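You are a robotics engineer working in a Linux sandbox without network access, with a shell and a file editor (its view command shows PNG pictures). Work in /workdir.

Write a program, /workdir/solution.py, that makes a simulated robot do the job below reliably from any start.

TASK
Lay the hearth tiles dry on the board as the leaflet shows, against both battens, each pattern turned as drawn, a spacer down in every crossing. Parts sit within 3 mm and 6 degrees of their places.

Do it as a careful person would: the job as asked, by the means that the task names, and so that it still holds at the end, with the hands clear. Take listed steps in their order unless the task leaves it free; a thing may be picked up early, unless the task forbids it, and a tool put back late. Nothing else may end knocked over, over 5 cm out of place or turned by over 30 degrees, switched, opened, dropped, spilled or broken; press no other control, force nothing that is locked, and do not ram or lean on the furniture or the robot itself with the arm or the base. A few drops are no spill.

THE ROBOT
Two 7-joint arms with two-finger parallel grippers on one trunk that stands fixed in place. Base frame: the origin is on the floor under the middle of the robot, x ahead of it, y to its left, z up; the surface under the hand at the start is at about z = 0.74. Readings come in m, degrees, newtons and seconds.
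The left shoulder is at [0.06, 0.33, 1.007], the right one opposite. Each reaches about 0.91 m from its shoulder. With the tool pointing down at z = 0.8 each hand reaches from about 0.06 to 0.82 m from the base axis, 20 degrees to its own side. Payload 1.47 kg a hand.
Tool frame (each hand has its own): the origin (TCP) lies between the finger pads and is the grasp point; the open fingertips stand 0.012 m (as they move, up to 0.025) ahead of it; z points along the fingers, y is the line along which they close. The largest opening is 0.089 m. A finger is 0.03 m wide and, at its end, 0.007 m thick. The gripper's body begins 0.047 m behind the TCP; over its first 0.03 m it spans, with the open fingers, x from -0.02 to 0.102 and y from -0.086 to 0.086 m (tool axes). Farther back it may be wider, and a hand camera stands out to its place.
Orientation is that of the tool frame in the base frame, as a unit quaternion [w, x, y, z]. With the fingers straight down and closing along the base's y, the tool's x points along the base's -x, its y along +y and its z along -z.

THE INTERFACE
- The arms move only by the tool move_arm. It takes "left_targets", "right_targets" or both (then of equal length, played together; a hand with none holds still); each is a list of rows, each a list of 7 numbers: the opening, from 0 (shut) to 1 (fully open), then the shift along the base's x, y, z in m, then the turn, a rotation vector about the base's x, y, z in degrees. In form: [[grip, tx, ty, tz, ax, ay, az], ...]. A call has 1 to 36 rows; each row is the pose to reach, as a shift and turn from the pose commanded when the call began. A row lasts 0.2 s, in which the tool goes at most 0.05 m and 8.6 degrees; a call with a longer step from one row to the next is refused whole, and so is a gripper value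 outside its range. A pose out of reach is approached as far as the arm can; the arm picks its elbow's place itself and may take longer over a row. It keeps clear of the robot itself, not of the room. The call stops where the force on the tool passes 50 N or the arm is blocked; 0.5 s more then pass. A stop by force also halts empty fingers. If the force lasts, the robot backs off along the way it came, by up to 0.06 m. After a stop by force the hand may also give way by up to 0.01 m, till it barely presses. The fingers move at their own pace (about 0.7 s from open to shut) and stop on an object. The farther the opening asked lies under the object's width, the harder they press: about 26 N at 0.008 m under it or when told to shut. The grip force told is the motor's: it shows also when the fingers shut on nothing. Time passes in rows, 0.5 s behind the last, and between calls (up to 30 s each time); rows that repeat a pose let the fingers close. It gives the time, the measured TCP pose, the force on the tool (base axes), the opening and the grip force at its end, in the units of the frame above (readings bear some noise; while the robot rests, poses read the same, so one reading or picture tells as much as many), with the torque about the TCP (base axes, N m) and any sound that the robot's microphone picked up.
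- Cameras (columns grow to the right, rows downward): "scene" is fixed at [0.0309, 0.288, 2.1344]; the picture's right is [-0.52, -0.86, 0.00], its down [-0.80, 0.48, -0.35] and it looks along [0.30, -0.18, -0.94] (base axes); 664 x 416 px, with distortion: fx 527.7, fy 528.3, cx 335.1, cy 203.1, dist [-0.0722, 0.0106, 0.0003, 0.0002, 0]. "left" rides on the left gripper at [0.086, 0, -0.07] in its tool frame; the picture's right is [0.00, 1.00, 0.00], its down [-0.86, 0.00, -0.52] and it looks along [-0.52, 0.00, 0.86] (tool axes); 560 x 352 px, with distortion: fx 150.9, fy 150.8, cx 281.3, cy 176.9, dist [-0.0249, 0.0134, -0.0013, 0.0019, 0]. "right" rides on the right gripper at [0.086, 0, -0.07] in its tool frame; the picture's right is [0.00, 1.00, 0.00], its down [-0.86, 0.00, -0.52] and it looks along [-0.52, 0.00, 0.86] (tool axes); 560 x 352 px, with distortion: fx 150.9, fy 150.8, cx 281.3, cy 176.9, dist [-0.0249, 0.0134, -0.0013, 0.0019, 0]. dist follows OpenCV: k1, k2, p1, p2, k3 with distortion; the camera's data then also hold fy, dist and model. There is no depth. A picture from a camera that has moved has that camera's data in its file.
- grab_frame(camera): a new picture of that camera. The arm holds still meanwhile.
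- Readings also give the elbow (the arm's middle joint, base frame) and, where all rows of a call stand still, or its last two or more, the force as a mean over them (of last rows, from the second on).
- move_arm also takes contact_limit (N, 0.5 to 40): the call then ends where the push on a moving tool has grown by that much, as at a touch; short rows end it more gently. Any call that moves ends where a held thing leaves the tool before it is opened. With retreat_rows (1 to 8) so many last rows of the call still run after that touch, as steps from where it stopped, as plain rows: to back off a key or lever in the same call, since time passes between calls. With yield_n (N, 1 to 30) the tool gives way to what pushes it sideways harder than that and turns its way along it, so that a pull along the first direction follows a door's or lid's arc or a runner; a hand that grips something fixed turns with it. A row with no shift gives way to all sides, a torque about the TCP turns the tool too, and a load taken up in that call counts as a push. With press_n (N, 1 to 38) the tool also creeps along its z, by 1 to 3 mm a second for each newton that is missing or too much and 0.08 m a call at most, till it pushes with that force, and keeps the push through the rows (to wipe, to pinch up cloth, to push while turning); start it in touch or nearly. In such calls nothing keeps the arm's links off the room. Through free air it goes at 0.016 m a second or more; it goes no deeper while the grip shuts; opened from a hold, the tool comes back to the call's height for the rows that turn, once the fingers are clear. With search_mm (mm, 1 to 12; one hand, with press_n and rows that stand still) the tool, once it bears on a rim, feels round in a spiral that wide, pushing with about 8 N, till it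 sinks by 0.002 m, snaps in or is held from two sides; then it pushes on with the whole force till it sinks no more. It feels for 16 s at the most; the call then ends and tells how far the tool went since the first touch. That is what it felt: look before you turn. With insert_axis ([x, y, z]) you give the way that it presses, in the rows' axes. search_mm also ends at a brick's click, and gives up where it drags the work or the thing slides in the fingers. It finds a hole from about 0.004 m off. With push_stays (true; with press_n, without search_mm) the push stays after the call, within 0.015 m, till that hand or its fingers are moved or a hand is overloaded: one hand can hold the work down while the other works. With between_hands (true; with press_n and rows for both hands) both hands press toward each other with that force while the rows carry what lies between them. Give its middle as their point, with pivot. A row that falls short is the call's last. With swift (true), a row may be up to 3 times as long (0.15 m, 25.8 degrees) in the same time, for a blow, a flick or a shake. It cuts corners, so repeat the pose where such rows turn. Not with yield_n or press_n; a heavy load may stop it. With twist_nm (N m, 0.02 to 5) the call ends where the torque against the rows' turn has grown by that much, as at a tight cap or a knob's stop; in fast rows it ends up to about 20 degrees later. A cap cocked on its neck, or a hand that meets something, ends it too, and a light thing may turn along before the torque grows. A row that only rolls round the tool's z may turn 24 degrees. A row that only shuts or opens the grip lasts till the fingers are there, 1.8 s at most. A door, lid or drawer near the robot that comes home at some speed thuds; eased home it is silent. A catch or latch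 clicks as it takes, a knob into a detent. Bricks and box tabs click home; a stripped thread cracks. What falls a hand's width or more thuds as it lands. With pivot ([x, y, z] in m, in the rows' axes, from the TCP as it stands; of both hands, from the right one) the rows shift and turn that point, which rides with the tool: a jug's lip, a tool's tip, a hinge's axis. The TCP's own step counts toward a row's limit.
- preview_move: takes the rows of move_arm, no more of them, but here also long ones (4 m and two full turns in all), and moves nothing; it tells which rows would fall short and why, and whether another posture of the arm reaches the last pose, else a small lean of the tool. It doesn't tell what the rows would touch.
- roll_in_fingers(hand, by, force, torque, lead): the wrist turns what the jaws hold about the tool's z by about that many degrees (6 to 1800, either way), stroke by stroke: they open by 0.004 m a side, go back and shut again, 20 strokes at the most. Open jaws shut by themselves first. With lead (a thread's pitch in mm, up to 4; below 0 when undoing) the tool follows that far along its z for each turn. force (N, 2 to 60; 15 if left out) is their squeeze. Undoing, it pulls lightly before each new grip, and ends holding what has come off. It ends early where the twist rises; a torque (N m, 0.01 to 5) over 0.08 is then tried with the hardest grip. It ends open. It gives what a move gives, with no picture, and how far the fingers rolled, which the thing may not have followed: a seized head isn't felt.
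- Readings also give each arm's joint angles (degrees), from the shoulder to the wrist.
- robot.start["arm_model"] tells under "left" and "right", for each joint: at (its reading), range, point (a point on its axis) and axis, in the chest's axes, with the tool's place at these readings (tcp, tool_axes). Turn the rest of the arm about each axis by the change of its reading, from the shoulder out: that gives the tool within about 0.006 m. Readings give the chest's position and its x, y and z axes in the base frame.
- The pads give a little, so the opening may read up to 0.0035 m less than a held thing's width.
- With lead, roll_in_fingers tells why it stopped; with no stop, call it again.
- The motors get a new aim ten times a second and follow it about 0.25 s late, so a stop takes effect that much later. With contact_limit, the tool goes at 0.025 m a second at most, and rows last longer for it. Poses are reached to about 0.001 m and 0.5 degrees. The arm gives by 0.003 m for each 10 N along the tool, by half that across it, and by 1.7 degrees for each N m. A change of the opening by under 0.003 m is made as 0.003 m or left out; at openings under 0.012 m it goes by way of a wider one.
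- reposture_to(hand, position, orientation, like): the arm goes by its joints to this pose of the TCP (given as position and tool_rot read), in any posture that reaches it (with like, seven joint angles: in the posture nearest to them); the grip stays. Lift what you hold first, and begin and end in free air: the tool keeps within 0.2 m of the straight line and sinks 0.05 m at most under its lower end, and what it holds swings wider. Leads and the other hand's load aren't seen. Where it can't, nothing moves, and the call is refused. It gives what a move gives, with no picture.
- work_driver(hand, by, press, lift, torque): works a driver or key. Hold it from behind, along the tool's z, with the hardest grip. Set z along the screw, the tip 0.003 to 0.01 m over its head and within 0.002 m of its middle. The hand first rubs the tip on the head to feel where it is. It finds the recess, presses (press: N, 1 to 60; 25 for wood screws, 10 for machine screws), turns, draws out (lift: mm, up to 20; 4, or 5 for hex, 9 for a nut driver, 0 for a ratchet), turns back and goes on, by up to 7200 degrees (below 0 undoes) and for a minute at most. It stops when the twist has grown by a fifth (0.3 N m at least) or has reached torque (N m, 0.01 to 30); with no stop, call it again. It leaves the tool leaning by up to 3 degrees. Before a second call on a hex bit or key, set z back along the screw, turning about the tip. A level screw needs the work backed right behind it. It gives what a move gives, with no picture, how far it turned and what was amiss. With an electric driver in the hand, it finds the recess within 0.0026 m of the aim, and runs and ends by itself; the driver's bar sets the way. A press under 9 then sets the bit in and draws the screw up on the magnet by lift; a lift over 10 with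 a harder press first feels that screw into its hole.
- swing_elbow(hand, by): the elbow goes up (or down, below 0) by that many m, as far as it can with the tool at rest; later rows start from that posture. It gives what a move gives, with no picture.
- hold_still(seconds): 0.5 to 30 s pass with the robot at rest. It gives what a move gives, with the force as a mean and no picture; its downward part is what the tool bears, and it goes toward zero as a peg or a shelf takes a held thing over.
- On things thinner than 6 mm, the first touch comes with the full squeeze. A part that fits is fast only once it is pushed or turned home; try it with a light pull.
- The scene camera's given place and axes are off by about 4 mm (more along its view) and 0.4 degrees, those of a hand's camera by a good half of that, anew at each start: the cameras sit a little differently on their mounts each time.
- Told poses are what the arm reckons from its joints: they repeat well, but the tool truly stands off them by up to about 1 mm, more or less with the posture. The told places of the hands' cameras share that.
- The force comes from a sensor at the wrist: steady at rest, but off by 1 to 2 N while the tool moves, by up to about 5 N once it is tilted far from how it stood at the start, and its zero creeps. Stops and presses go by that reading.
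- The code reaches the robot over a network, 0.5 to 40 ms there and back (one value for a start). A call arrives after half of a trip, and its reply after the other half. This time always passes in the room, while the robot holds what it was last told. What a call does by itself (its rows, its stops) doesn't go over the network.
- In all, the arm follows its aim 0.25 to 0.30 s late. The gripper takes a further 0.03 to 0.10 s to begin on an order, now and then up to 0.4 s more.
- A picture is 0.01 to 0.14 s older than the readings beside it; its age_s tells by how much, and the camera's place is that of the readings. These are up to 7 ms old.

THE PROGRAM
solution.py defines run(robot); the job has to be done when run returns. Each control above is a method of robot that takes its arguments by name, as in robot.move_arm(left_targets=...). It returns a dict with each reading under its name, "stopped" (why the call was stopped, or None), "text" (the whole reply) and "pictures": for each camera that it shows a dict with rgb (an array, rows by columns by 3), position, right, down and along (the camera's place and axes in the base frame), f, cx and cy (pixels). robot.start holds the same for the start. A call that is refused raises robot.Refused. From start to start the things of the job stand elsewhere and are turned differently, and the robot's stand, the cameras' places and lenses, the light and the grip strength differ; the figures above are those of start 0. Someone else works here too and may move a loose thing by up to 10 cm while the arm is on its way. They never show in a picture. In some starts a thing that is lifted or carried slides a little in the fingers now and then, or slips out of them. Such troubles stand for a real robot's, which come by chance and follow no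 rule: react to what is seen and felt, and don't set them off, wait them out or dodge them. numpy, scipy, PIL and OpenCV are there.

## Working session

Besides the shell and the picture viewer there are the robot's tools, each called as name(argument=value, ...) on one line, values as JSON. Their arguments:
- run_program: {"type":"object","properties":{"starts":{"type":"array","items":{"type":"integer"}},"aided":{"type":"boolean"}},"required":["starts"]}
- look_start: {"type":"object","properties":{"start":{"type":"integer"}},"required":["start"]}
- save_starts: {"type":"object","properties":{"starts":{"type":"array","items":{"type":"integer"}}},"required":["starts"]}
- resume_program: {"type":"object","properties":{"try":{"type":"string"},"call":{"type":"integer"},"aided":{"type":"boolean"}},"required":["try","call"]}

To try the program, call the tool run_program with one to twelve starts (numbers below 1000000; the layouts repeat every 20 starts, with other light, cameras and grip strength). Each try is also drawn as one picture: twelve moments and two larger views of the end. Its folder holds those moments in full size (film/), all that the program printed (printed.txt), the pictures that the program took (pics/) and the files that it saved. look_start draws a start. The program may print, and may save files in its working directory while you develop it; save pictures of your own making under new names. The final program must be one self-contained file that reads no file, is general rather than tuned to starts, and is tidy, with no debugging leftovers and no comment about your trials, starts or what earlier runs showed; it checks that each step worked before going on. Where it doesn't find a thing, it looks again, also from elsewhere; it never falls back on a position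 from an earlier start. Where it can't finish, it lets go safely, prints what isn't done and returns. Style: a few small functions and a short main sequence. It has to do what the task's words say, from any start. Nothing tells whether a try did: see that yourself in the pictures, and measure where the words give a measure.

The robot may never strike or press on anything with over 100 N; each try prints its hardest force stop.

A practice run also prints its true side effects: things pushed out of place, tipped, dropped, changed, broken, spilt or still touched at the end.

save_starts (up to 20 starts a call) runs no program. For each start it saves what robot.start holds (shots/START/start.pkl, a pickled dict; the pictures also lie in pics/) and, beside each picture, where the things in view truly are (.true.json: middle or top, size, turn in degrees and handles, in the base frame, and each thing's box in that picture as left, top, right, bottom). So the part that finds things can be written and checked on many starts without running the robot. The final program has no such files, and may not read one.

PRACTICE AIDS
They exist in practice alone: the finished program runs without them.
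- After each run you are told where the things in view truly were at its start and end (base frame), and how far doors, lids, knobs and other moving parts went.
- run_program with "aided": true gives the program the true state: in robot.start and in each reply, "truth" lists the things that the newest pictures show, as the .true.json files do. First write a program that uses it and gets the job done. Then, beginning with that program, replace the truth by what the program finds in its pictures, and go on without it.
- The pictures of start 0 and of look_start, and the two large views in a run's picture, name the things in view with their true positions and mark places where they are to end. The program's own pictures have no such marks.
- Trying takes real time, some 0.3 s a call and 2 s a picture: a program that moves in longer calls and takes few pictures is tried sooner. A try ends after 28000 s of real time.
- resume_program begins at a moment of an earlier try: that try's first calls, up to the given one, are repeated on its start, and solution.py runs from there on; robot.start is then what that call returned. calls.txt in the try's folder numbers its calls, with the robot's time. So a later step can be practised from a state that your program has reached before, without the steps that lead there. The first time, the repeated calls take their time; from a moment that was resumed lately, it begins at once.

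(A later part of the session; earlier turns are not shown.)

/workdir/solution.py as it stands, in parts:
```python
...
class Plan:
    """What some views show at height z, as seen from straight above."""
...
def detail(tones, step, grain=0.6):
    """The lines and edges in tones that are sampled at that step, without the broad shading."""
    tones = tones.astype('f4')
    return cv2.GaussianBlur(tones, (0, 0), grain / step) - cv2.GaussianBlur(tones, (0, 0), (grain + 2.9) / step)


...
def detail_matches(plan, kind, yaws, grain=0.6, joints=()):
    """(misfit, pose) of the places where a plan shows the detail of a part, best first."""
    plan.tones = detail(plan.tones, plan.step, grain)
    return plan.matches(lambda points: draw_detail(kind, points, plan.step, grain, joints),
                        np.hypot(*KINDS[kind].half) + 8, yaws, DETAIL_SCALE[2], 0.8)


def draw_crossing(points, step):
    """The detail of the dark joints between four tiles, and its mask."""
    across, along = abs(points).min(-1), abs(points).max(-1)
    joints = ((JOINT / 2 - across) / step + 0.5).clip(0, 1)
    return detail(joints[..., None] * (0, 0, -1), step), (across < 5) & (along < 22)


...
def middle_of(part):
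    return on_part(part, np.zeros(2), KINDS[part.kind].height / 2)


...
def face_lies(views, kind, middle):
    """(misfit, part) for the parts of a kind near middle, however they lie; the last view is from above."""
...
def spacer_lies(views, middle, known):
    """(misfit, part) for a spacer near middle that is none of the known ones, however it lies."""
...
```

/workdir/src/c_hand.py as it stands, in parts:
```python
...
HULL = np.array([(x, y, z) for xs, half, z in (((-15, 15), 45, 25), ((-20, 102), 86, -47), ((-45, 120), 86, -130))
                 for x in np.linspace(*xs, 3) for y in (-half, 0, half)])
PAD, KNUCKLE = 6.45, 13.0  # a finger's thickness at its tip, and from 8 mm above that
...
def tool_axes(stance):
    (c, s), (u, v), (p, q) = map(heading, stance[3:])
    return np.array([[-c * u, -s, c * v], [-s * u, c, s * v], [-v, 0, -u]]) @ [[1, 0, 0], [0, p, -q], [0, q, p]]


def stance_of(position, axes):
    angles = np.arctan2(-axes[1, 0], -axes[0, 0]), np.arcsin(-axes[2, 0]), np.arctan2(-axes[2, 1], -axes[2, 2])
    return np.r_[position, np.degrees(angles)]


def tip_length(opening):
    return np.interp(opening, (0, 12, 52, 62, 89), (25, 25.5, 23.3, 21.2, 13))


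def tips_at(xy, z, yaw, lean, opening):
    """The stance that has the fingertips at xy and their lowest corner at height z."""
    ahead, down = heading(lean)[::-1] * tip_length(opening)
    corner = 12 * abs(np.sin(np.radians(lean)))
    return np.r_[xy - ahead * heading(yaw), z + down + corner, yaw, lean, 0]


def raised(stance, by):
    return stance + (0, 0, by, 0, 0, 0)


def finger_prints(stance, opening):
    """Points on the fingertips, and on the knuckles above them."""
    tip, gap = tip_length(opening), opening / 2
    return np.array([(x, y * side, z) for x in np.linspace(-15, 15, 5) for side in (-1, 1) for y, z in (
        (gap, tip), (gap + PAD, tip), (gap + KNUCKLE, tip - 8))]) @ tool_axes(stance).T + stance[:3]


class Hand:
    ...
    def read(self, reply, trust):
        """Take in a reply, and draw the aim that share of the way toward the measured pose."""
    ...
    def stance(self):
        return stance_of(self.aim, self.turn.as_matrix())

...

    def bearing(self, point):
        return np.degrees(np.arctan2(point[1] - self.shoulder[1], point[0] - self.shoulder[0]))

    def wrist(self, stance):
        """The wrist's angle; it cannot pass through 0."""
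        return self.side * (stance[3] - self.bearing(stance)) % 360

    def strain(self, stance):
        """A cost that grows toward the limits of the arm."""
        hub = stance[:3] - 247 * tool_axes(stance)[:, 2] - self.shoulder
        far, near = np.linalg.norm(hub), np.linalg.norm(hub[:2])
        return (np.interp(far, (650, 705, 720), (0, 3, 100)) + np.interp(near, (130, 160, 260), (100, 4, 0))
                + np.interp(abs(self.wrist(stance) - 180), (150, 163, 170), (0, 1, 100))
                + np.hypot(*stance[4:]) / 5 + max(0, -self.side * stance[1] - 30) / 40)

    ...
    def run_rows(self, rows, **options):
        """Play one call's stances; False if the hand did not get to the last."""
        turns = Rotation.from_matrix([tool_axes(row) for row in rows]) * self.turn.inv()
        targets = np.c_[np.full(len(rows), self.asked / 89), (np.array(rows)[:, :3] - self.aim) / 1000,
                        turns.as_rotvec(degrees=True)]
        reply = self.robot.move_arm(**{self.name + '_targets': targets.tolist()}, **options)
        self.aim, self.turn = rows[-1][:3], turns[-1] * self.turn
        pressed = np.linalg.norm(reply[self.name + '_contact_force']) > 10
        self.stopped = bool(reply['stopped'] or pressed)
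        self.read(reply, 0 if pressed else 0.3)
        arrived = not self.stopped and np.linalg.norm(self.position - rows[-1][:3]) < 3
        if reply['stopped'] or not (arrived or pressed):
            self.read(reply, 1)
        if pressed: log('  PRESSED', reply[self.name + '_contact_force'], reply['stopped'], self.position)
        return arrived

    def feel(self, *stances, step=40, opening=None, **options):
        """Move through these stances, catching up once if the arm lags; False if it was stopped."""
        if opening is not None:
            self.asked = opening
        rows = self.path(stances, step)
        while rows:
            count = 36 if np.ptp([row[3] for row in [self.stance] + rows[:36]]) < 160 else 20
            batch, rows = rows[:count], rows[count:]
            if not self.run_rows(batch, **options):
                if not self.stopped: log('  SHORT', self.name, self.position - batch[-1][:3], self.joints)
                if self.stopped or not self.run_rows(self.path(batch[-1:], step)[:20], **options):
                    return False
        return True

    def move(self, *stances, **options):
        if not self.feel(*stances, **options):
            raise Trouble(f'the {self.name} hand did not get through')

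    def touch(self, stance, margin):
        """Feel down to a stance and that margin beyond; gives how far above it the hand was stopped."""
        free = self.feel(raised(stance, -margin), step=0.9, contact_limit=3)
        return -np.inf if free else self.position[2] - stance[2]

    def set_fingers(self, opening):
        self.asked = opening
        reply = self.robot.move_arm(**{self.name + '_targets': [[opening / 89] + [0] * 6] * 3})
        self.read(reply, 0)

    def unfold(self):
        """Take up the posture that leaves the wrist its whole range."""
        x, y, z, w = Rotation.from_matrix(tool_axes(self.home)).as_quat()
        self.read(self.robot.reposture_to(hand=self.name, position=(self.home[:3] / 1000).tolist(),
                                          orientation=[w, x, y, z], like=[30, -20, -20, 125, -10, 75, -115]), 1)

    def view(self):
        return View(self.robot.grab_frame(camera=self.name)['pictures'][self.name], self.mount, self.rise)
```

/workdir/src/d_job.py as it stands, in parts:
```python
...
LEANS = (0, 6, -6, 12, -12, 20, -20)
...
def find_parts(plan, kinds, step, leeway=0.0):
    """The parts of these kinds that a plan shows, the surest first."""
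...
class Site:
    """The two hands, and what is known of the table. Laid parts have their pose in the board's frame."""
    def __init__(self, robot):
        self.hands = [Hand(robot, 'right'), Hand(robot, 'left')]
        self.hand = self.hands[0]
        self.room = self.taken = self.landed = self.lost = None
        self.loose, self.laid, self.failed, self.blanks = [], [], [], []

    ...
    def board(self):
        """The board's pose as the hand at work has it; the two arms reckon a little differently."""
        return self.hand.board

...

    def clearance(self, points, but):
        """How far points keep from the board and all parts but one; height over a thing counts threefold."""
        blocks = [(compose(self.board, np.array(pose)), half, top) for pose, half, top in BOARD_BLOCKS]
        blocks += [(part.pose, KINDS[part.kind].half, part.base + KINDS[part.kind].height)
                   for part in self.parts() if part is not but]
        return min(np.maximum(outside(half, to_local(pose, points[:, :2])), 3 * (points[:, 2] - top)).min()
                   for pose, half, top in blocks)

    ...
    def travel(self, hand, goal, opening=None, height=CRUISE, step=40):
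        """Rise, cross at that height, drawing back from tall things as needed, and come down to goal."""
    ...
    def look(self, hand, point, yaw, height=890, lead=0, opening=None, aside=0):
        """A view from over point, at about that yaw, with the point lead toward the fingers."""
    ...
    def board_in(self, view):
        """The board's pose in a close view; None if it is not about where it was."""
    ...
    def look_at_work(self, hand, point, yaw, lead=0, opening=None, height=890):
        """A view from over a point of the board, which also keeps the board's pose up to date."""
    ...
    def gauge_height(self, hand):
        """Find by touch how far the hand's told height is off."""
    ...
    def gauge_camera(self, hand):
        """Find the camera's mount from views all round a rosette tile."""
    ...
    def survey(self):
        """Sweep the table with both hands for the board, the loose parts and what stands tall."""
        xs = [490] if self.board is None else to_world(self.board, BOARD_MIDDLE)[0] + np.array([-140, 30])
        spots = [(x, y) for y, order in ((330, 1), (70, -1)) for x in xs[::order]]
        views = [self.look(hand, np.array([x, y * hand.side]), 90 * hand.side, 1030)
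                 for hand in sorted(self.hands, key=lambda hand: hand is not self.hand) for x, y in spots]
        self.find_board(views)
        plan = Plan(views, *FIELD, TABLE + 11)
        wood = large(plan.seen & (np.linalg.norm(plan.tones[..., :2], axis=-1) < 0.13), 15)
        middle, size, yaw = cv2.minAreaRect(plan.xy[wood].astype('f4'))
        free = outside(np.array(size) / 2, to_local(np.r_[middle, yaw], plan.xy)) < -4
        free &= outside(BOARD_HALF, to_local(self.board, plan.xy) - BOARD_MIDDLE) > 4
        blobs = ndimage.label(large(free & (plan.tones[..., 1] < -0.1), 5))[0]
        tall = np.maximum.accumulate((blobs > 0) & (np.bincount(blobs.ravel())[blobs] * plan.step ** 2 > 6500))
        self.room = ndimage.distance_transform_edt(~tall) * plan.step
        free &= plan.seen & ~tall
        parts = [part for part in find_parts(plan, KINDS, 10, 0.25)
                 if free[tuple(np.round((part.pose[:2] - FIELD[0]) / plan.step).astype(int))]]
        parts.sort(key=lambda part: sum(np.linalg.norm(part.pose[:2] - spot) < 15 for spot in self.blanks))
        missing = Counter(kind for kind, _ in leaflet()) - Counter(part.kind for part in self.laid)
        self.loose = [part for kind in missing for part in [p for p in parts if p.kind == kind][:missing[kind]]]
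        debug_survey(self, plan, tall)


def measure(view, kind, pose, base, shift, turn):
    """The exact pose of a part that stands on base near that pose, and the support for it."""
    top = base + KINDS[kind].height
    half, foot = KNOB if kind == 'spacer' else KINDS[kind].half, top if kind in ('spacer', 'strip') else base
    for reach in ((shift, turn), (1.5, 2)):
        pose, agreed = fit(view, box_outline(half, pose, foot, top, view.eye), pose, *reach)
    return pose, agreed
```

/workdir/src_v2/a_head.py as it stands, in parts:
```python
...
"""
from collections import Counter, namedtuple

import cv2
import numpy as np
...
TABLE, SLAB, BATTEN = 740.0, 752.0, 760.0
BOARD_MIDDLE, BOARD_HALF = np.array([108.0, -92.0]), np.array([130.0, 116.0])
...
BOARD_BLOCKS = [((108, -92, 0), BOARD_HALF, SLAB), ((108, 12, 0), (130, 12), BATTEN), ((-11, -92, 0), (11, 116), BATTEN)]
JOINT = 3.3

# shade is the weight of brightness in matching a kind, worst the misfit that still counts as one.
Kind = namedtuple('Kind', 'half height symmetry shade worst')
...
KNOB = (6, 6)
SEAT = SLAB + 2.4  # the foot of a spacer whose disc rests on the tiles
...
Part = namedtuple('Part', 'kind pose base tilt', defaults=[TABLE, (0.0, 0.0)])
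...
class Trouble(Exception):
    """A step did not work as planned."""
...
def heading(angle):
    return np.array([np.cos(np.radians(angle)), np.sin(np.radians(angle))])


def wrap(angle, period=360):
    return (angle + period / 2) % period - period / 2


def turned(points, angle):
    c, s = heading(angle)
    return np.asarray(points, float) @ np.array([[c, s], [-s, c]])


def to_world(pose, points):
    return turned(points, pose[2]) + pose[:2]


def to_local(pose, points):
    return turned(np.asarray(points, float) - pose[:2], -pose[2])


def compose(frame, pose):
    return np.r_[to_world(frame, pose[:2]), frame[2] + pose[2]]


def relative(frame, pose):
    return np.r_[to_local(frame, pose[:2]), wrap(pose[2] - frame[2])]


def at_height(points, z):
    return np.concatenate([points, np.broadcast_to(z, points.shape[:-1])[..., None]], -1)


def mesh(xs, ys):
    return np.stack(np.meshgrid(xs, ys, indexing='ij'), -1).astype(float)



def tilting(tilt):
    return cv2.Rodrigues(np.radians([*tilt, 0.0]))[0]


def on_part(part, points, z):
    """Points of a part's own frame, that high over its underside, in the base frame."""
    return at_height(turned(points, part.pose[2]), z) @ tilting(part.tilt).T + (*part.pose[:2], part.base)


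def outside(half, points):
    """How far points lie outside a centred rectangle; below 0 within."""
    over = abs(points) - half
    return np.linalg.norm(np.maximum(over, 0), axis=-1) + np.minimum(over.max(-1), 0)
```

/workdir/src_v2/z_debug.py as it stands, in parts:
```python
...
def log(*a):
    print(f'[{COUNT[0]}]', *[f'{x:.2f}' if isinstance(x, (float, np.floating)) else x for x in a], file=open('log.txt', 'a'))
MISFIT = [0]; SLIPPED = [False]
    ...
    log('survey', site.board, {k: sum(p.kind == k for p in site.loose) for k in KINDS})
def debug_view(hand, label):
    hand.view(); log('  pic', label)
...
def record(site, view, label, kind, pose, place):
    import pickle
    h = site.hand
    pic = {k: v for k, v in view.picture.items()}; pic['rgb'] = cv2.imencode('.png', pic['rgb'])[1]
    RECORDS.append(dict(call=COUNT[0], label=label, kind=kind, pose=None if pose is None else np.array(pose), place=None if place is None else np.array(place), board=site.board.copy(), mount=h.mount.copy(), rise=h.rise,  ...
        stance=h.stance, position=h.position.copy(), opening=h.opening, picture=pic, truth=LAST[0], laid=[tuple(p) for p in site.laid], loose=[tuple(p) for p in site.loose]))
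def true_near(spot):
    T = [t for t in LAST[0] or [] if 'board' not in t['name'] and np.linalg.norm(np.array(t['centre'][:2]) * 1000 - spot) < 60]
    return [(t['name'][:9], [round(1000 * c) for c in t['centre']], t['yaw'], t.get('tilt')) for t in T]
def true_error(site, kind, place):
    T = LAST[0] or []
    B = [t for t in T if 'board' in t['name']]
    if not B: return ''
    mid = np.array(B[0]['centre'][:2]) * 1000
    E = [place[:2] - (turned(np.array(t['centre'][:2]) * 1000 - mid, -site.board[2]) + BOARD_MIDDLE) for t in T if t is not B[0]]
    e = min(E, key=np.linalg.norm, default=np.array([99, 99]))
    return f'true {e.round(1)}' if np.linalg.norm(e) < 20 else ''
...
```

View /workdir/view/x.png

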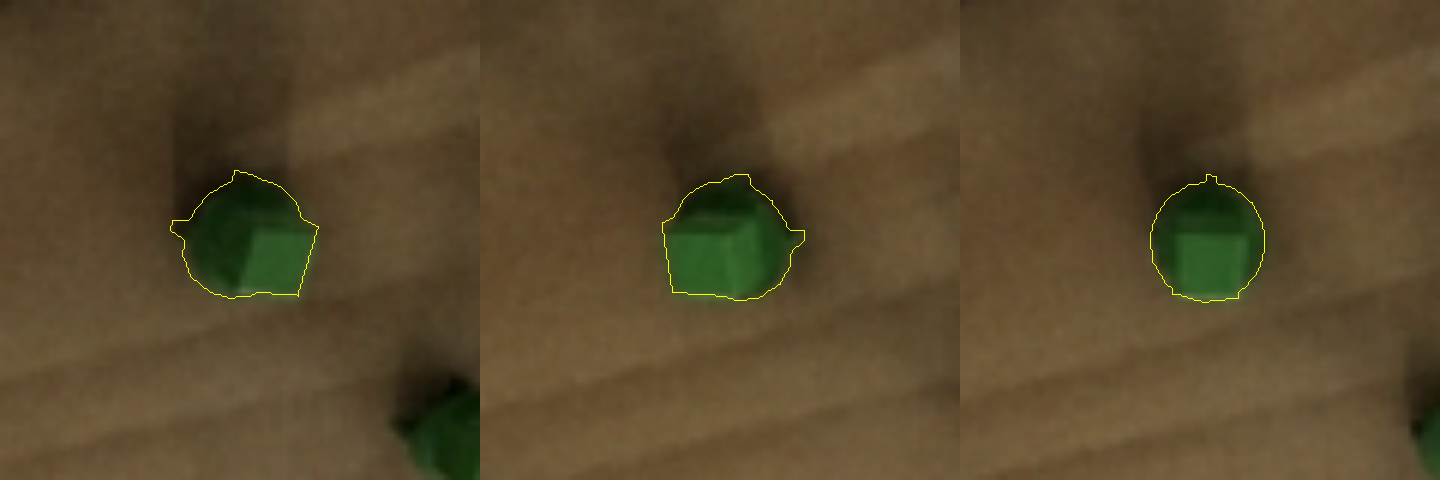

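```bash
cd /workdir && cat > src/e_steps.py <<'E'


def locate(site, view, part):
    """A part on the board as a view shows it, if it lies near its pose and is turned much like it."""
    world, shape = compose(site.board, part.pose), KINDS[part.kind]
    if part.kind == 'strip':
        pose, agreed = measure(view, 'strip', world, SLAB, (15, 6), 8)
        found = [pose] if agreed > 0.55 else []
        MISFIT[0] = agreed
    else:
        plan = Plan([view], world[:2] - 62, world[:2] + 62, part.base + shape.height, 0.6)
        joints = [side for side in range(0, 360, 90) if part.kind != 'spacer' and site.clearance(
            at_height(to_world(world, [heading(side) * 43]), SLAB + 3)) < 4]
        matches = detail_matches(plan, part.kind, world[2] + np.arange(-12, 12.1, 1.2), joints=joints)
        found = [pose for _, pose in matches if np.linalg.norm(pose[:2] - world[:2]) < 20]
        MISFIT[0] = matches[0][0] if matches else 1
    return part._replace(pose=relative(site.board, found[0])) if found else None


def inspect(site, hand, part, yaw):
    """Look closely at a part on the table; gives it as it lies now."""
    kind, shape = part.kind, KINDS[part.kind]
    for _ in range(3):
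        view = site.look(hand, part.pose[:2], yaw, lead=max(0, shape.half[0] - 26), opening=grip_width(kind) + 10)
        plan = Plan([view], part.pose[:2] - 150, part.pose[:2] + 150, TABLE + shape.height, 1.5)
        seen = min((other for other in find_parts(plan, [kind], 7.5)
                    if outside(BOARD_HALF, to_local(site.board, other.pose[:2]) - BOARD_MIDDLE) > 0),
                   default=None, key=lambda other: np.linalg.norm(other.pose[:2] - part.pose[:2]))
        site.forget(part)
        if seen is None:
            break
        pose, agreed = measure(view, kind, seen.pose, TABLE, 4, 8)
        record(site, view, 'inspect', kind, pose, pose)
        moved, part = np.linalg.norm(pose[:2] - part.pose[:2]), Part(kind, pose)
        if moved > 6 or agreed < 0.6: log('  inspect', kind, pose, moved, agreed)
        site.forget(part)
        site.loose.append(part)
        if moved < (4 if kind == 'spacer' else 12) and agreed > 0.5:
            return part
    site.blanks.append(part.pose[:2])
    site.lost = part
    raise Trouble(f'no {kind} part lies where one was seen')


def find_lost(site):
    """Look from three sides for the part that has strayed; gives it as it has come to lie."""
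    hand, kind, spot = site.hand, site.lost.kind, site.lost.pose[:2]
    site.loose = [part for part in site.loose if part is not site.lost]
    known = [part for part in site.parts() if part.kind == kind]
    aside, height = (110, 895) if kind == 'spacer' else (70, 930)
    yaw = hand.stance[3]
    for _ in range(3):
        views = [site.look(hand, spot, yaw, height, 25, 70, side * aside) for side in (-1, 1, 0)]
        for view in views: record(site, view, 'stray', kind, spot, None)
        lies = spacer_lies(views, spot, known) if kind == 'spacer' else face_lies(views, kind, spot)
        log('  lies', [(round(float(m), 2), p.pose.round(0).tolist(), round(float(p.base)), np.round(p.tilt).tolist()) for m, p in lies[:3]], true_near(spot))
        part = next((part for misfit, part in lies if misfit < KINDS[kind].stray and all(
            np.linalg.norm(middle_of(part) - middle_of(other)) > 8 for other in known)), None)
        if part is None:
            yaw = hand.stance[3] + 70 * np.sign(180 - hand.wrist(hand.stance)) * hand.side
        elif np.linalg.norm(part.pose[:2] - spot) > 35:
            spot = part.pose[:2]
        else:
            level = np.hypot(*part.tilt) < 90 / KINDS[kind].half[0]
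            site.lost = part._replace(tilt=(0.0, 0.0)) if level else part
            site.loose.append(site.lost)
            return site.lost
    site.lost = None
    raise Trouble(f'the {kind} part is not to be seen where it was')


# ---------------------------------------------------------------- taking and putting down

Grip = namedtuple('Grip', 'kind quarter lean lands')


def grip_width(kind):
    return 2 * (KNOB if kind == 'spacer' else KINDS[kind].half)[1]


def grip_stance(grip, part, lift=0):
    """The stance for a grip on a part, or that much off it square to the part's face."""
    depth = 15.5 if grip.kind == 'spacer' else 3.5
    level = tips_at(np.zeros(2), depth + lift, part.pose[2] + grip.quarter, grip.lean, grip_width(grip.kind))
    turn = tilting(part.tilt)
    return stance_of(turn @ level[:3] + (*part.pose[:2], part.base), turn @ tool_axes(level))


def put_stance(site, grip):
    return grip_stance(grip, Part(grip.kind, compose(site.board, grip.lands), SEAT if grip.kind == 'spacer' else SLAB))


def landing(kind, place, quarter):
    """Where a part is put down: short of its place, with room for the finger on the inner side."""
    if kind == 'spacer':
        return place
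    closing = abs(heading(place[2] + quarter + 90)) > 0.5
    return place + np.r_[np.where(closing, 16, 8) * (1, -1), 0]


def finger_room(site, take, part):
    return site.clearance(finger_prints(take, grip_width(part.kind) + 10), part)


def take_cost(site, hand, take, part):
    return site.cost(hand, take) + np.interp(finger_room(site, take, part), (-5, 1, 4, 10), (40, 10, 2, 0))


def grips(site, hand, part, place):
    """(cost, grip) for each way of moving a part to a place."""
    kind = part.kind
    for quarter in range(0, 360, 180 if kind == 'strip' else 90):
        for lean in LEANS:
            take = grip_stance(Grip(kind, quarter, lean, None), part)
            cost = take_cost(site, hand, take, part)
            for twist in range(0, 360, KINDS[kind].symmetry):
                grip = Grip(kind, quarter, lean, landing(kind, place + (0, 0, twist), quarter))
                put = put_stance(site, grip)
                effort = np.linalg.norm(put[:2] - take[:2]) / 100 + abs(hand.wrist(put) - hand.wrist(take)) / 180
                yield cost + site.cost(hand, put) + effort, grip


def cheapest(ways):
    return min(ways, key=lambda way: way[0])


def grasp(site, hand, part, take, above):
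    """Come down from above and close the fingers on a part."""
    width, site.lost = grip_width(part.kind), part
    site.travel(hand, above, width + 10)
    if not hand.feel(take, step=3, contact_limit=5) and hand.position[2] > take[2] + 2.5:
        site.failed.append((hand.name, take))
        raise Trouble(f'the fingers met something beside the {part.kind} part')
    hand.set_fingers(max(0, width - 10))
    if abs(hand.opening - width) > 2.5:
        log('  grip', hand.opening)
        hand.set_fingers(hand.opening + 10 if hand.holds else width + 10)
        raise Trouble(f'the {part.kind} part is not in the grip')
    site.forget(part)
    site.taken = take
    if part.base == TABLE:
        site.vacant.append(part.pose[:2])


def drag(site, hand, part, shift):
    """Slide a part with the shut fingertips pressed on its middle."""
    def cost(spot):
        room = site.clearance(finger_prints(raised(spot, 2), 0), part)
        return site.cost(hand, spot) + 4 * max(0, 5 - room) + abs(wrap(spot[3] - hand.stance[3])) / 180

    top = middle_of(part) + (0, 0, KINDS[part.kind].height / 2)
    spot = min((tips_at(top[:2], top[2], hand.stance[3] + by, lean, 0) for by in range(0, 360, 30) for lean in LEANS), key=cost)
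    site.travel(hand, raised(spot, 25), 0)
    if not -8 < hand.touch(spot, 8) < 15:
        raise Trouble(f'the {part.kind} part is not to be felt')
    start = raised(hand.stance, -1.5)
    end = start + np.r_[shift * (1 + 0.4 / np.linalg.norm(shift)), 0, 0, 0, 0]
    hand.move(start, step=3)
    hand.feel(end, end, step=3, contact_limit=12)
    hand.move(raised(hand.stance, 12), step=6)
    log('  DRAG', hand.name, part.kind, shift, hand.stance[:2] - end[:2])


def make_room(site, hand, part, takes):
    """Slide a hemmed-in part to where the fingers get at it in one of these stances."""
    shape = KINDS[part.kind]
    rim = on_part(part, mesh(*(np.linspace(-half, half, 9) for half in shape.half)).reshape(-1, 2), shape.height / 2)
    prints = [finger_prints(take, grip_width(part.kind) + 10) for take in takes]

    def merit(shift):
        way = np.concatenate([rim + share * shift for share in np.linspace(0.2, 1, 5)])
        room = min(8, max(site.clearance(points + shift, part) for points in prints))
        return room + 10 * min(0, site.clearance(way, part) - 1) - np.linalg.norm(shift) / 15

    shift = max((length * np.r_[heading(way), 0] for way in range(0, 360, 15) for length in (8, 16, 26, 40)), key=merit)
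    site.lost = part
    drag(site, hand, part, shift[:2])
    site.forget(part)
    site.lost = part._replace(pose=part.pose + shift)


def stand_up(site, part):
    """Take a fallen spacer by its knob, from the side if need be, and stand it on a free spot of the table."""
    def put_cost(put):
        hull = at_height((put[:3] + HULL @ tool_axes(put).T)[:, :2], TABLE + 15)
        crowding = max(0, 10 - site.clearance(hull, part))
        return site.cost(hand, put) + crowding + hull[:, 0].mean() / 100 + np.linalg.norm(put[:2] - take[:2]) / 100

    takes = [(raised(grip_stance(Grip('spacer', quarter, lean, None), part), 1.5), lean)
             for quarter in range(0, 360, 90) for lean in (20, 0, -20, -45, -70, -88)]
    _, hand, take, lean = cheapest((take_cost(site, hand, take, part), hand, take, lean) for hand in site.hands
                                   for take, lean in takes if tool_axes(take)[2, 2] < -0.7)
    put = min((tips_at(spot, TABLE + 15.5, yaw, max(lean, -70), 12)
               for spot in site.vacant for yaw in range(0, 360, 20)), key=put_cost)
    log('  STAND UP', hand.name, take, lean, finger_room(site, take, part), put, put_cost(put))
    grasp(site, hand, part, take, raised(take, 30))
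    site.travel(hand, raised(put, 20), step=20)
    height = hand.touch(put, 6)
    log('  stood', height, hand.opening, hand.joints)
    hand.set_fingers(34)
    site.taken, site.lost = None, Part('spacer', np.r_[hand.fingertips()[:2], 0])


def choose(site, kind, place):
    """The hand, part and grip for a place, after a close look: a part that has strayed, else the handiest."""
    parts = [find_lost(site)] if site.lost else [part for part in site.loose if part.kind == kind]
    if not parts:
        raise Trouble(f'no {kind} part is to be seen')
    cost, grip, hand, part = cheapest((*cheapest(grips(site, hand, part, place)), hand, part)
                                      for part in parts for hand in site.hands)
    if part.base < TABLE + 2.5 and not any(part.tilt):
        site.lost = None
        part = inspect(site, hand, part, part.pose[2] + grip.quarter)
        cost, grip = cheapest(grips(site, hand, part, place))
    log('  choice', hand.name, cost, grip_stance(grip, part), finger_room(site, grip_stance(grip, part), part))
    return hand, part, grip


def pick(site, kind, place):
    """Pick up a part for a place, first standing it up or making room if need be; gives the grip on it."""
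    for attempt in range(4):
        hand, part, grip = choose(site, kind, place)
        take = grip_stance(grip, part)
        if kind == 'spacer' and any(part.tilt):
            stand_up(site, part)
        elif kind != 'spacer' and finger_room(site, take, part) < -1 and attempt < 2:
            make_room(site, hand, part, [grip_stance(Grip(kind, quarter, 0, None), part)
                                         for quarter in ((0,) if kind == 'strip' else (0, 90))])
        elif max(hand.strain(take), hand.strain(put_stance(site, grip))) > 60:
            raise Trouble(f'the {kind} part is out of reach')
        else:
            grasp(site, hand, part, take, grip_stance(grip, part, 32))
            if any(part.tilt):
                hand.feel(raised(take, 16), grip_stance(grip, part._replace(tilt=(0, 0)), 22), step=10)
            return grip
    raise Trouble(f'the {kind} part does not stay upright')


def carry(site, grip, goal):
    """Take the part in the hand to goal, just clear of all that stands on the table and the board."""
    tallest = SEAT + 26 if any(part.kind == 'spacer' for part in site.laid) else TABLE + 26
    site.travel(site.hand, goal, height=grip_stance(grip, Part(grip.kind, np.zeros(3), tallest + 8))[2], step=20)
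    if not site.hand.holds:
        raise Trouble(f'the {grip.kind} part slipped from the fingers')


def set_down(site, grip):
    """Carry the part in the hand to where it is to land, and let go of it there."""
    hand = site.hand
    carry(site, grip, raised(put_stance(site, grip), 20))
    view = hand.view()
    record(site, view, 'held', grip.kind, grip.lands, grip.lands)
    if site.board_in(view) is None:
        site.look_at_work(hand, grip.lands[:2], hand.stance[3])
        carry(site, grip, raised(put_stance(site, grip), 20))
    put = put_stance(site, grip)
    hand.feel(raised(put, 12), step=4, contact_limit=3)
    height = hand.touch(put, 5)
    if abs(height - 1) > 1.2: log('  down', height, hand.opening)
    if not (hand.holds and -5 < height < 10):
        raise Trouble(f'the {grip.kind} part did not come down on the board')
    hand.set_fingers(grip_width(grip.kind) + 6)
    site.landed, site.taken, site.lost = Part(grip.kind, grip.lands, SLAB), None, None


def free_hand(site):
    """After trouble, return what the hand holds to where it was, or note where it let a part slip."""
    hand = site.hand
    if site.taken is not None:
        if hand.holds:
            site.travel(hand, raised(site.taken, 25), step=20)
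            hand.touch(site.taken, 5)
            hand.set_fingers(grip_width(site.lost.kind) + 10)
        site.taken, site.lost = None, Part(site.lost.kind, np.r_[hand.fingertips()[:2], 0])


# ---------------------------------------------------------------- laying

INWARD = np.array([[-1.0, 0.0], [0.0, 1.0]])
PECKS = sorted(((x, y) for x in (0, 0.8, -0.8, 1.6, -1.6, 2.4, -2.4) for y in (0, 0.7, -0.7, 1.4, -1.4)),
               key=lambda shift: np.hypot(shift[0], 1.3 * shift[1]))[:25]


def push_stance(site, part, place, axis, short, flip, lean):
    """The stance in which the shut fingers' back has a part that far short of its place along an axis."""
    half, height = KINDS[part.kind][:2]
    point = part.pose[:2] - INWARD[1 - axis] * max(0, 21 - half[1 - axis])
    point[axis] = place[axis]
    point -= INWARD[axis] * (half[axis] + PAD + short)
    return tips_at(to_world(site.board, point), SLAB + height - 6, site.board[2] + 90 * (1 - axis) + flip, lean, 0)


def look_at_part(site, hand, part, yaw=None):
    """A part on the board as it lies now, None if it is not there; seen slantwise unless a yaw is given."""
    lead, height = max(0, KINDS[part.kind].half[0] - 26), 890
    if yaw is None:
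        yaw, lead, height = hand.stance[3] + wrap(site.board[2] + 45 - hand.stance[3], 90), lead + 15, 920
    view = site.look_at_work(hand, part.pose[:2], yaw, lead, 0, height)
    seen = locate(site, view, part)
    record(site, view, 'landed', part.kind, part.pose, None if seen is None else seen.pose)
    return seen


def see_landed(site, hand, yaw=None):
    """Bring the pose of the part that is being laid up to date."""
    part = site.landed
    site.landed = look_at_part(site, hand, part, yaw)
    if not site.landed:
        site.lost = part._replace(pose=compose(site.board, part.pose))
        raise Trouble(f'the {part.kind} part is not where it was put down')
    return site.landed


def push(site, place, axis):
    """Push the landed part to its place along one of the board's axes."""
    ways = [(hand, flip, lean) for hand in site.hands for flip in (0, 180) for lean in LEANS]
    hand, *way = min(ways, key=lambda way: 3 * (way[0] is not site.hand) + site.cost(
        way[0], push_stance(site, site.landed, place, axis, 0, *way[1:])))
    part = see_landed(site, hand, push_stance(site, site.landed, place, axis, 0, *way)[3])
    half, turn = KINDS[part.kind].half, wrap(part.pose[2] - place[2], KINDS[part.kind].symmetry)
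    short = INWARD[axis] @ (place - part.pose)[:2] + half[1 - axis] * abs(np.sin(np.radians(turn)))
    at_batten = abs(place[axis]) < half[axis] + 1
    start = push_stance(site, part, place, axis, max(short, 0) + 8, *way)
    site.travel(hand, raised(start, 18), 0)
    hand.move(start, step=3, contact_limit=5)
    free = hand.feel(push_stance(site, part, place, axis, -0.6 * at_batten, *way), step=1.5, contact_limit=4)
    hand.move(start, raised(start, 20))
    if not free or way[1] or abs(turn) > 3: log('  push', hand.name, axis, *way, 'from', short, turn, MISFIT[0], '' if free else 'STOPPED')
    part.pose[axis], part.pose[2] = place[axis], part.pose[2] - turn


def misplaced(part, place):
    """The shift that would bring a part to its place, and how far it is turned from it."""
    shift = (place - part.pose)[:2]
    if part.kind == 'strip':  # it butts against its neighbours, so it can only fall short
        shift = np.maximum(INWARD @ shift, 0) @ INWARD
    return shift, abs(wrap(part.pose[2] - place[2], KINDS[part.kind].symmetry))


def slide_on_board(site, part, shift):
    drag(site, site.hand, part._replace(pose=compose(site.board, part.pose)), turned(shift, site.board[2]))


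def lay_tile(site, kind, place):
    """Put a tile or strip down near its place and push it home, toward one batten, then the other."""
    if not site.landed:
        set_down(site, pick(site, kind, place))
    axes = (0, 1)
    for leeway in (1.4, 1.6, 2.0, 2.6):
        for axis in axes:
            push(site, place, axis)
        part = see_landed(site, site.hand)
        shift, turn = misplaced(part, place)
        log('  LAID', (place - part.pose)[:2], turn, MISFIT[0], true_error(site, kind, place))
        if turn < 3.5 and np.linalg.norm(shift) < leeway:
            site.laid.append(part._replace(pose=place))
            site.landed = None
            return
        axes = (0, 1) if turn >= 3.5 or kind == 'strip' else ()
        if not axes:
            slide_on_board(site, part, shift)
    raise Trouble(f'the {kind} part does not go home')


def find_crossing(site, hand, place, yaw):
    """The pose of the crossing of the joints at a spacer's place."""
    view = site.look_at_work(hand, place[:2], yaw, height=900)
    record(site, view, 'crossing', 'spacer', place, place)
    world = compose(site.board, place)
    plan = Plan([view], world[:2] - 36, world[:2] + 36, SLAB + 11, 0.3)
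    plan.tones = detail(plan.tones, plan.step)
    for misfit, crossing in plan.matches(lambda points: draw_crossing(points, plan.step), 30, world[2:], 3, 0.6):
        if np.linalg.norm(crossing[:2] - world[:2]) < 5:
            log('  crossing', turned((crossing - world)[:2], -site.board[2]), misfit)
            return crossing
    return None


def insert(site, grip):
    """Try the spacer in the hand at and around its crossing, and let go of it if it sinks in."""
    hand = site.hand
    carry(site, grip, raised(put_stance(site, grip), 35))
    crossing = find_crossing(site, hand, grip.lands, hand.stance[3])
    if crossing is None:
        return False
    seat = grip_stance(grip, Part('spacer', crossing, SEAT))
    carry(site, grip, raised(seat, 18))
    record(site, hand.view(), 'held', 'spacer', grip.lands, grip.lands)
    for shift in PECKS:
        put = seat + np.r_[turned(shift, seat[3]), 0, 0, 0, 0]
        hand.move(np.r_[hand.stance[:2], put[2] + 15, put[3:]], raised(put, 13), step=5)
        height = hand.touch(put, 3)
        if shift == (0, 0) or height < 8: log('  insert', PECKS.index(shift), shift, height)
        if not hand.holds or height < -3:
            raise Trouble('the spacer has slid in the fingers')
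        if height < 6:
            hand.set_fingers(22)
            site.taken, site.lost = None, None
            return True
    return False


def handiest(site, part):
    """The hand that gets at a laid part best."""
    spot = to_world(site.board, part.pose[:2])
    return min(site.hands, key=lambda hand: 2 * (hand is not site.hand) + site.cost(
        hand, tips_at(spot, SLAB + 11, 90 * hand.side, 0, 0)))


def open_crossing(site, place):
    """Slide back those of the four tiles at a crossing that reach into its joints."""
    for part in site.laid:
        away = np.sign((part.pose - place)[:2])
        seen = np.linalg.norm((part.pose - place)[:2]) < 45 and look_at_part(site, handiest(site, part), part)
        if seen:
            shift = away * np.maximum(0, away * (part.pose - seen.pose)[:2] + 0.3)
            log('  OPEN', part.kind, shift, true_error(site, part.kind, part.pose))
            if np.linalg.norm(shift) > 0.7:
                slide_on_board(site, seen, shift)


def set_spacer(site, kind, place):
    """Put a spacer into its crossing, see that it stands there, and feel that it is right down."""
    if not site.landed:
        if not insert(site, pick(site, kind, place)):
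            free_hand(site)
            open_crossing(site, place)
            raise Trouble('the spacer does not go into its crossing')
        site.landed = Part(kind, place, SEAT)
    hand = site.hand
    yaw = hand.stance[3]
    part = see_landed(site, hand, yaw)
    knob = min((tips_at(to_world(site.board, part.pose[:2]), SEAT + 26, yaw, lean, 0) for lean in LEANS),
               key=lambda knob: site.cost(hand, knob))
    site.travel(hand, raised(knob, 15), 0)
    height = hand.touch(knob, 4)
    log('  SEATED', *misplaced(part, place), MISFIT[0], height)
    site.landed = None
    if abs(height) > 2.5 or np.linalg.norm(misplaced(part, place)[0]) > 4:
        site.lost = part._replace(pose=compose(site.board, part.pose))
        raise Trouble('the spacer is not down in its crossing')
    site.laid.append(part._replace(pose=place))


def true_up(site, part):
    """Look at a laid part and slide it back if it has shifted; tells whether it lies as it should."""
    hand = handiest(site, part)
    for leeway in (1.9, 2.2, 2.8):
        seen = look_at_part(site, hand, part)
        if seen is None:
            raise Trouble(f'the {part.kind} part is not to be seen in its place')
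        shift, turn = misplaced(seen, part.pose)
        log('  CHECK', part.kind, (part.pose - seen.pose)[:2], turn, MISFIT[0], true_error(site, part.kind, part.pose))
        if part.kind == 'spacer':
            return np.linalg.norm(shift) < 4
        if np.linalg.norm(shift) < leeway:
            return turn < 6
        slide_on_board(site, seen, shift)
    return False


# ---------------------------------------------------------------- the job

def leaflet():
    """The leaflet's parts with their places on the board, in its order."""
    pitch = 52 + JOINT
    rows = [[('corner', 0), ('red', 0), ('red', 0), ('corner', -90)],
            [('star', 0), ('blue', 0), ('blue', 180), ('star', 0)],
            [('corner', 90), ('red', 0), ('red', 0), ('corner', 180)]]
    for r, row in enumerate(rows):
        for c, (kind, yaw) in enumerate(row):
            yield kind, np.array([26 + pitch * c, -26 - pitch * r, yaw])
        for c in range(1, 4) if r else ():
            yield 'spacer', np.array([pitch * c - JOINT / 2, JOINT / 2 - pitch * r, 0])
    length, width = 2 * np.array(KINDS['strip'].half)
    for c in range(2):
        yield 'strip', np.array([length / 2 + (length + 1.5) * c, JOINT - 3 * pitch - width / 2 - 0.2, 0])


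def persist(step, tries, mend=lambda: None):
    """Do a step, and after trouble mend things and do it anew."""
    for tries_left in reversed(range(tries)):
        try:
            if tries_left < tries - 1:
                mend()
            return step()
        except Trouble as trouble:
            log('TROUBLE', trouble)
            if not tries_left:
                raise


def regroup(site):
    """Free the hand, and look over the table unless it is known about where the part is."""
    free_hand(site)
    if not site.lost and not site.landed:
        site.survey()


def get_ready(site):
    for hand in site.hands:
        hand.unfold()
    persist(site.survey, 3)
    for hand in site.hands[::-1]:
        persist(lambda: site.gauge_height(hand), 3)
        persist(lambda: site.gauge_camera(hand), 3, site.survey)
    persist(site.survey, 3)


def lay_all(site):
    for kind, place in list(leaflet())[len(site.laid):]:
        log(kind, place)
        step = set_spacer if kind == 'spacer' else lay_tile
        persist(lambda: step(site, kind, place), 10, lambda: regroup(site))


def check_all(site):
    for part in site.laid:
        if not persist(lambda: true_up(site, part), 3):
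            print(f'Not done: the {part.kind} part at {part.pose[:2].round()} on the board is out of true.')


def stand_down(site):
    free_hand(site)
    debug_end(site)
    site.travel(site.hand, site.hand.home, 89)


def run(robot):
    site = Site(robot)
    try:
        get_ready(site)
        lay_all(site)
        check_all(site)
    except Trouble as trouble:
        left = [kind for kind, _ in leaflet()][len(site.laid):]
        print(f'Stopped, as {trouble}. Not done: {", ".join(left + ["the last check"])}.')
    try:
        persist(lambda: stand_down(site), 3)
    except Trouble as trouble:
        print(f'The hands are not drawn back, as {trouble}.')
E
python - <<'E'
p='/workdir/src/a_head.py'; s=open(p).read()
a=s.index('# shade is'); b=s.index('KNOB =')
s=s[:a]+'''# shade is the weight of brightness in matching a kind; worst and stray are the misfits that still
# count as one, flat on the table and anywhere else.
Kind = namedtuple('Kind', 'half height symmetry shade worst stray')
KINDS = {
    'corner': Kind((26, 26), 11, 360, 0.2, 0.2, 0.7),
    'red': Kind((26, 26), 11, 90, 0.2, 0.15, 0.8),
    'star': Kind((26, 26), 11, 90, 0.5, 0.4, 0.7),
    'blue': Kind((26, 26), 11, 360, 0.2, 0.15, 0.7),
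    'strip': Kind((53.5, 9), 14, 180, 0.1, 0.2, 0.8),
    'spacer': Kind((11, 11), 26, 90, 0.5, 0.25, 0.4),
}
'''+s[b:]
s=s.replace("astype(float)\n\n\n\n","astype(float)\n\n\n")
s=s.rstrip('\n')+'\n\n'
open(p,'w').write(s)
p='/workdir/src/c_hand.py'; s=open(p).read()
s=s.replace('''    def bearing(self, point):''','''    def fingertips(self):
        return self.position + tip_length(self.opening) * self.turn.as_matrix()[:, 2]

    def call(self, control, **arguments):
        try:
            return getattr(self.robot, control)(**arguments)
        except self.robot.Refused as refusal:
            raise Trouble(f'the robot refused a call ({refusal})') from refusal

    def bearing(self, point):''')
s=s.replace("self.robot.move_arm(**","self.call('move_arm', **")
s=s.replace('''        self.read(self.robot.reposture_to(hand=self.name, position=(self.home[:3] / 1000).tolist(),
                                          orientation=[w, x, y, z], like=[30, -20, -20, 125, -10, 75, -115]), 1)''','''        self.read(self.call('reposture_to', hand=self.name, position=(self.home[:3] / 1000).tolist(),
                            orientation=[w, x, y, z], like=[30, -20, -20, 125, -10, 75, -115]), 1)''')
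s=s.replace("self.robot.grab_frame(camera=self.name)","self.call('grab_frame', camera=self.name)")
s=s.replace("        self.asked = opening\n        reply = self.call('move_arm', **{self.name + '_targets': [[opening / 89]","        self.asked = min(opening, 89)\n        reply = self.call('move_arm', **{self.name + '_targets': [[self.asked / 89]")
open(p,'w').write(s)
p='/workdir/src/d_job.py'; s=open(p).read()
s=s.replace("self.loose, self.laid, self.failed, self.blanks = [], [], [], []","self.loose, self.laid, self.vacant, self.failed, self.blanks = [], [], [], [], []")
s=s.replace('''    def clearance(self, points, but):
        """How far points keep from the board and all parts but one; height over a thing counts threefold."""
        blocks = [(compose(self.board, np.array(pose)), half, top) for pose, half, top in BOARD_BLOCKS]
''','''    def forget(self, part):
        """Strike the loose part that lies at this one's place off the list."""
        self.loose = [other for other in self.loose if np.linalg.norm(middle_of(other) - middle_of(part)) > 8]

    def clearance(self, points, but=None):
        """How far points keep from the table, the board and all parts but one; height counts threefold."""
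        blocks = [(compose(self.board, np.array(pose)), half, top) for pose, half, top in BOARD_BLOCKS]
        blocks.append((self.board, (2000, 2000), TABLE))
''')
open(p,'w').write(s)
p='/workdir/src/z_debug.py'; s=open(p).read()
s=s.replace("def debug_view(","""def debug_end(site):
    for y in (-50, 50):
        record(site, site.look(site.hand, to_world(site.board, BOARD_MIDDLE + (0, y)), site.board[2] + 90, 930), 'end', None, None, None)
def debug_view(""")
s=s.replace("opening=h.opening, picture","opening=h.opening, hands={k.name: (k.mount, k.rise, k.board) for k in site.hands}, vacant=list(site.vacant), picture")
open(p,'w').write(s)
E
sh build.sh; python -m pyflakes solution.py 2>/dev/null | head; python -c "import solution"
```

```text
(no output)
```

```bash
cd /workdir && python - <<'E'
p='/workdir/src/e_steps.py'; s=open(p).read()
s=s.replace("""    site.blanks.append(part.pose[:2])
    site.lost = part
    raise""","""    site.blanks.append(part.pose[:2])
    site.lost = seen and part
    raise""")
s=s.replace("""        crowding = max(0, 10 - site.clearance(hull, part))
""","""        hull[:9, 2] = TABLE + 4
        crowding = max(0, 10 - site.clearance(hull, part))
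""")
s=s.replace("""        if seen is None:
            raise Trouble(f'the {part.kind} part is not to be seen in its place')
        shift, turn = misplaced(seen, part.pose)
""","""        if seen is None:
            seen = look_at_part(site, hand, part, site.board[2] + 90)
        if seen is None:
            return False
        shift, turn = misplaced(seen, part.pose)
""")
s=s.replace("""        log('  grip', hand.opening)
""","""        log('  grip', hand.opening)
        site.blanks.append(part.pose[:2])
""")
s=s.replace("""        part = next((part for misfit, part in lies if misfit < KINDS[kind].stray and all(
            np.linalg.norm(middle_of(part) - middle_of(other)) > 8 for other in known)), None)
        if part is None:
""","""        misfit, part = cheapest([(1, None)] + [
            (misfit + 0.07 * site.letdowns(part), part) for misfit, part in lies
            if all(np.linalg.norm(middle_of(part) - middle_of(other)) > 8 for other in known)])
        if misfit > KINDS[kind].stray:
""")
open(p,'w').write(s)
p='/workdir/src/d_job.py'; s=open(p).read()
s=s.replace("parts.sort(key=lambda part: sum(np.linalg.norm(part.pose[:2] - spot) < 15 for spot in self.blanks))","parts.sort(key=self.letdowns)")
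s=s.replace('''    def clearance(self''','''    def letdowns(self, part):
        """How often a part that was seen at this place turned out not to be there."""
        return sum(np.linalg.norm(part.pose[:2] - spot) < 12 for spot in self.blanks)

    def clearance(self''')
open(p,'w').write(s)
p='/workdir/src/c_hand.py'; s=open(p).read()
s=s.replace('''leaves the wrist its whole range."""
        x, y, z, w = Rotation.from_matrix(tool_axes(self.home)).as_quat()
        self.read(self.call('reposture_to', hand=self.name, position=(self.home[:3] / 1000).tolist(),
                            orientation=[w, x, y, z], like=[30, -20, -20, 125, -10, 75, -115]), 1)''','''leaves the wrist its whole range, if the arm can."""
        x, y, z, w = Rotation.from_matrix(tool_axes(self.home)).as_quat()
        with suppress(Trouble):
            self.read(self.call('reposture_to', hand=self.name, position=(self.home[:3] / 1000).tolist(),
                                orientation=[w, x, y, z], like=[30, -20, -20, 125, -10, 75, -115]), 1)''')
open(p,'w').write(s)
p='/workdir/src/a_head.py'; s=open(p).read()
s=s.replace("from collections import Counter, namedtuple\n","from collections import Counter, namedtuple\nfrom contextlib import suppress\n")
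open(p,'w').write(s)
E
sh build.sh; python -c "import solution"
```

```text
(no output)
```

run_program(starts=[10,8], aided=true)

```text
start 10: the program ran to its end; ended at 1943 s after 924 calls; force stops 0; side effects: none; picture: runs/027_start10/film.png
truly, at the start (base frame, m): tile layout board middle [0.463, -0.055, 0.75], turned 5.0 degrees; black and red corner tile middle [0.46, 0.215, 0.745], turned -88.0 degrees; plain red tile middle [0.314, 0.175, 0.745], turned -13.0 degrees; plain red tile middle [0.276, -0.293, 0.745], turned -122.0 degrees; black and red corner tile middle [0.373, -0.257, 0.745], turned 20.0 degrees; beige star tile middle [0.623, -0.33, 0.745], turned 81.0 degrees; blue half rosette tile middle [0.585, 0.157, 0.745], turned -97.0 degrees; blue half rosette tile middle [0.478, -0.228, 0.745], turned 0.0 degrees; beige star tile middle [0.356, 0.266, 0.745], turned -88.0 degrees; black and red corner tile middle [0.48, 0.131, 0.745], turned -15.0 degrees; plain red tile middle [0.607, 0.265, 0.745], turned 108.0 degrees; plain red tile middle [0.455, -0.374, 0.745], turned 3.0 degrees; black and red corner tile middle [0.577, -0.233, 0.745], turned -2.0 degrees; green tile spacer middle [0.396, 0.167, 0.753], turned 173.0 degrees; green tile spacer middle [0.269, 0.056, 0.753], turned -179.0 degrees; green tile spacer middle [0.277, 0.007, 0.753], turned 94.0 degrees
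truly, at the end (base frame, m): tile layout board middle [0.463, -0.055, 0.75], turned 5.0 degrees; black and red corner tile middle [0.542, 0.017, 0.758], turned -85.0 degrees; plain red tile middle [0.432, 0.008, 0.758], turned 5.0 degrees; plain red tile middle [0.497, -0.097, 0.758], turned -86.0 degrees; black and red corner tile middle [0.385, -0.106, 0.758], turned 95.0 degrees; beige star tile middle [0.381, -0.05, 0.758], turned 95.0 degrees; blue half rosette tile middle [0.492, -0.042, 0.758], turned -175.0 degrees; blue half rosette tile middle [0.438, -0.046, 0.758], turned 5.0 degrees; beige star tile middle [0.547, -0.037, 0.758], turned -85.0 degrees; black and red corner tile middle [0.376, 0.004, 0.758], turned 5.0 degrees; plain red tile middle [0.488, 0.013, 0.758], turned 95.0 degrees; plain red tile middle [0.443, -0.101, 0.758], turned 5.0 degrees; black and red corner tile middle [0.551, -0.093, 0.758], turned -176.0 degrees; green tile spacer middle [0.463, -0.016, 0.768], turned -175.0 degrees; green tile spacer middle [0.522, -0.067, 0.768], turned -176.0 degrees; green tile spacer middle [0.407, -0.021, 0.768], turned 95.0 degrees
Stopped, as the right hand did not get through. Not done: strip, strip, the last check.
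The hands are not drawn back, as the right hand did not get through.

start 8: the program ran to its end; ended at 1305 s after 684 calls; force stops 0; side effects: none; picture: runs/027_start8/film.png
truly, at the start (base frame, m): tile layout board middle [0.615, 0.09, 0.75], turned -90.0 degrees; black and red corner tile middle [0.587, 0.434, 0.745], turned -157.0 degrees; plain red tile middle [0.502, 0.267, 0.745], turned 174.0 degrees; plain red tile middle [0.505, -0.197, 0.745], turned 11.0 degrees; black and red corner tile middle [0.497, -0.096, 0.745], turned -5.0 degrees; beige star tile middle [0.687, -0.207, 0.745], turned -25.0 degrees; blue half rosette tile middle [0.726, 0.298, 0.745], turned -105.0 degrees; blue half rosette tile middle [0.596, -0.086, 0.745], turned -167.0 degrees; beige star tile middle [0.445, 0.446, 0.745], turned 163.0 degrees; black and red corner tile middle [0.606, 0.298, 0.745], turned -61.0 degrees; plain red tile middle [0.764, 0.46, 0.745], turned 76.0 degrees; plain red tile middle [0.584, -0.176, 0.745], turned -4.0 degrees; black and red corner tile middle [0.697, -0.094, 0.745], turned -7.0 degrees; green tile spacer middle [0.402, 0.271, 0.753], turned -67.0 degrees; green tile spacer middle [0.47, 0.129, 0.753], turned -81.0 degrees; green tile spacer middle [0.446, 0.228, 0.753], turned 87.0 degrees
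truly, at the end (base frame, m): tile layout board middle [0.615, 0.09, 0.75], turned -90.0 degrees; black and red corner tile middle [0.571, 0.172, 0.758], turned 0.0 degrees; plain red tile middle [0.681, 0.117, 0.758], turned 180.0 degrees; plain red tile middle [0.571, 0.117, 0.758], turned 0.0 degrees; black and red corner tile middle [0.681, 0.007, 0.758], turned -180.0 degrees; beige star tile middle [0.626, 0.006, 0.758], turned 0.0 degrees; blue half rosette tile middle [0.626, 0.117, 0.758], turned -90.0 degrees; blue half rosette tile middle [0.625, 0.062, 0.758], turned 90.0 degrees; beige star tile middle [0.625, 0.172, 0.758], turned 90.0 degrees; black and red corner tile middle [0.681, 0.172, 0.758], turned -90.0 degrees; plain red tile middle [0.57, 0.062, 0.758], turned 0.0 degrees; plain red tile middle [0.681, 0.063, 0.758], turned 0.0 degrees; black and red corner tile middle [0.57, 0.007, 0.758], turned 89.0 degrees; green tile spacer middle [0.598, 0.034, 0.768], turned -90.0 degrees; green tile spacer middle [0.653, 0.145, 0.768], turned -90.0 degrees; green tile spacer middle [0.598, 0.145, 0.768], turned 90.0 degrees
```

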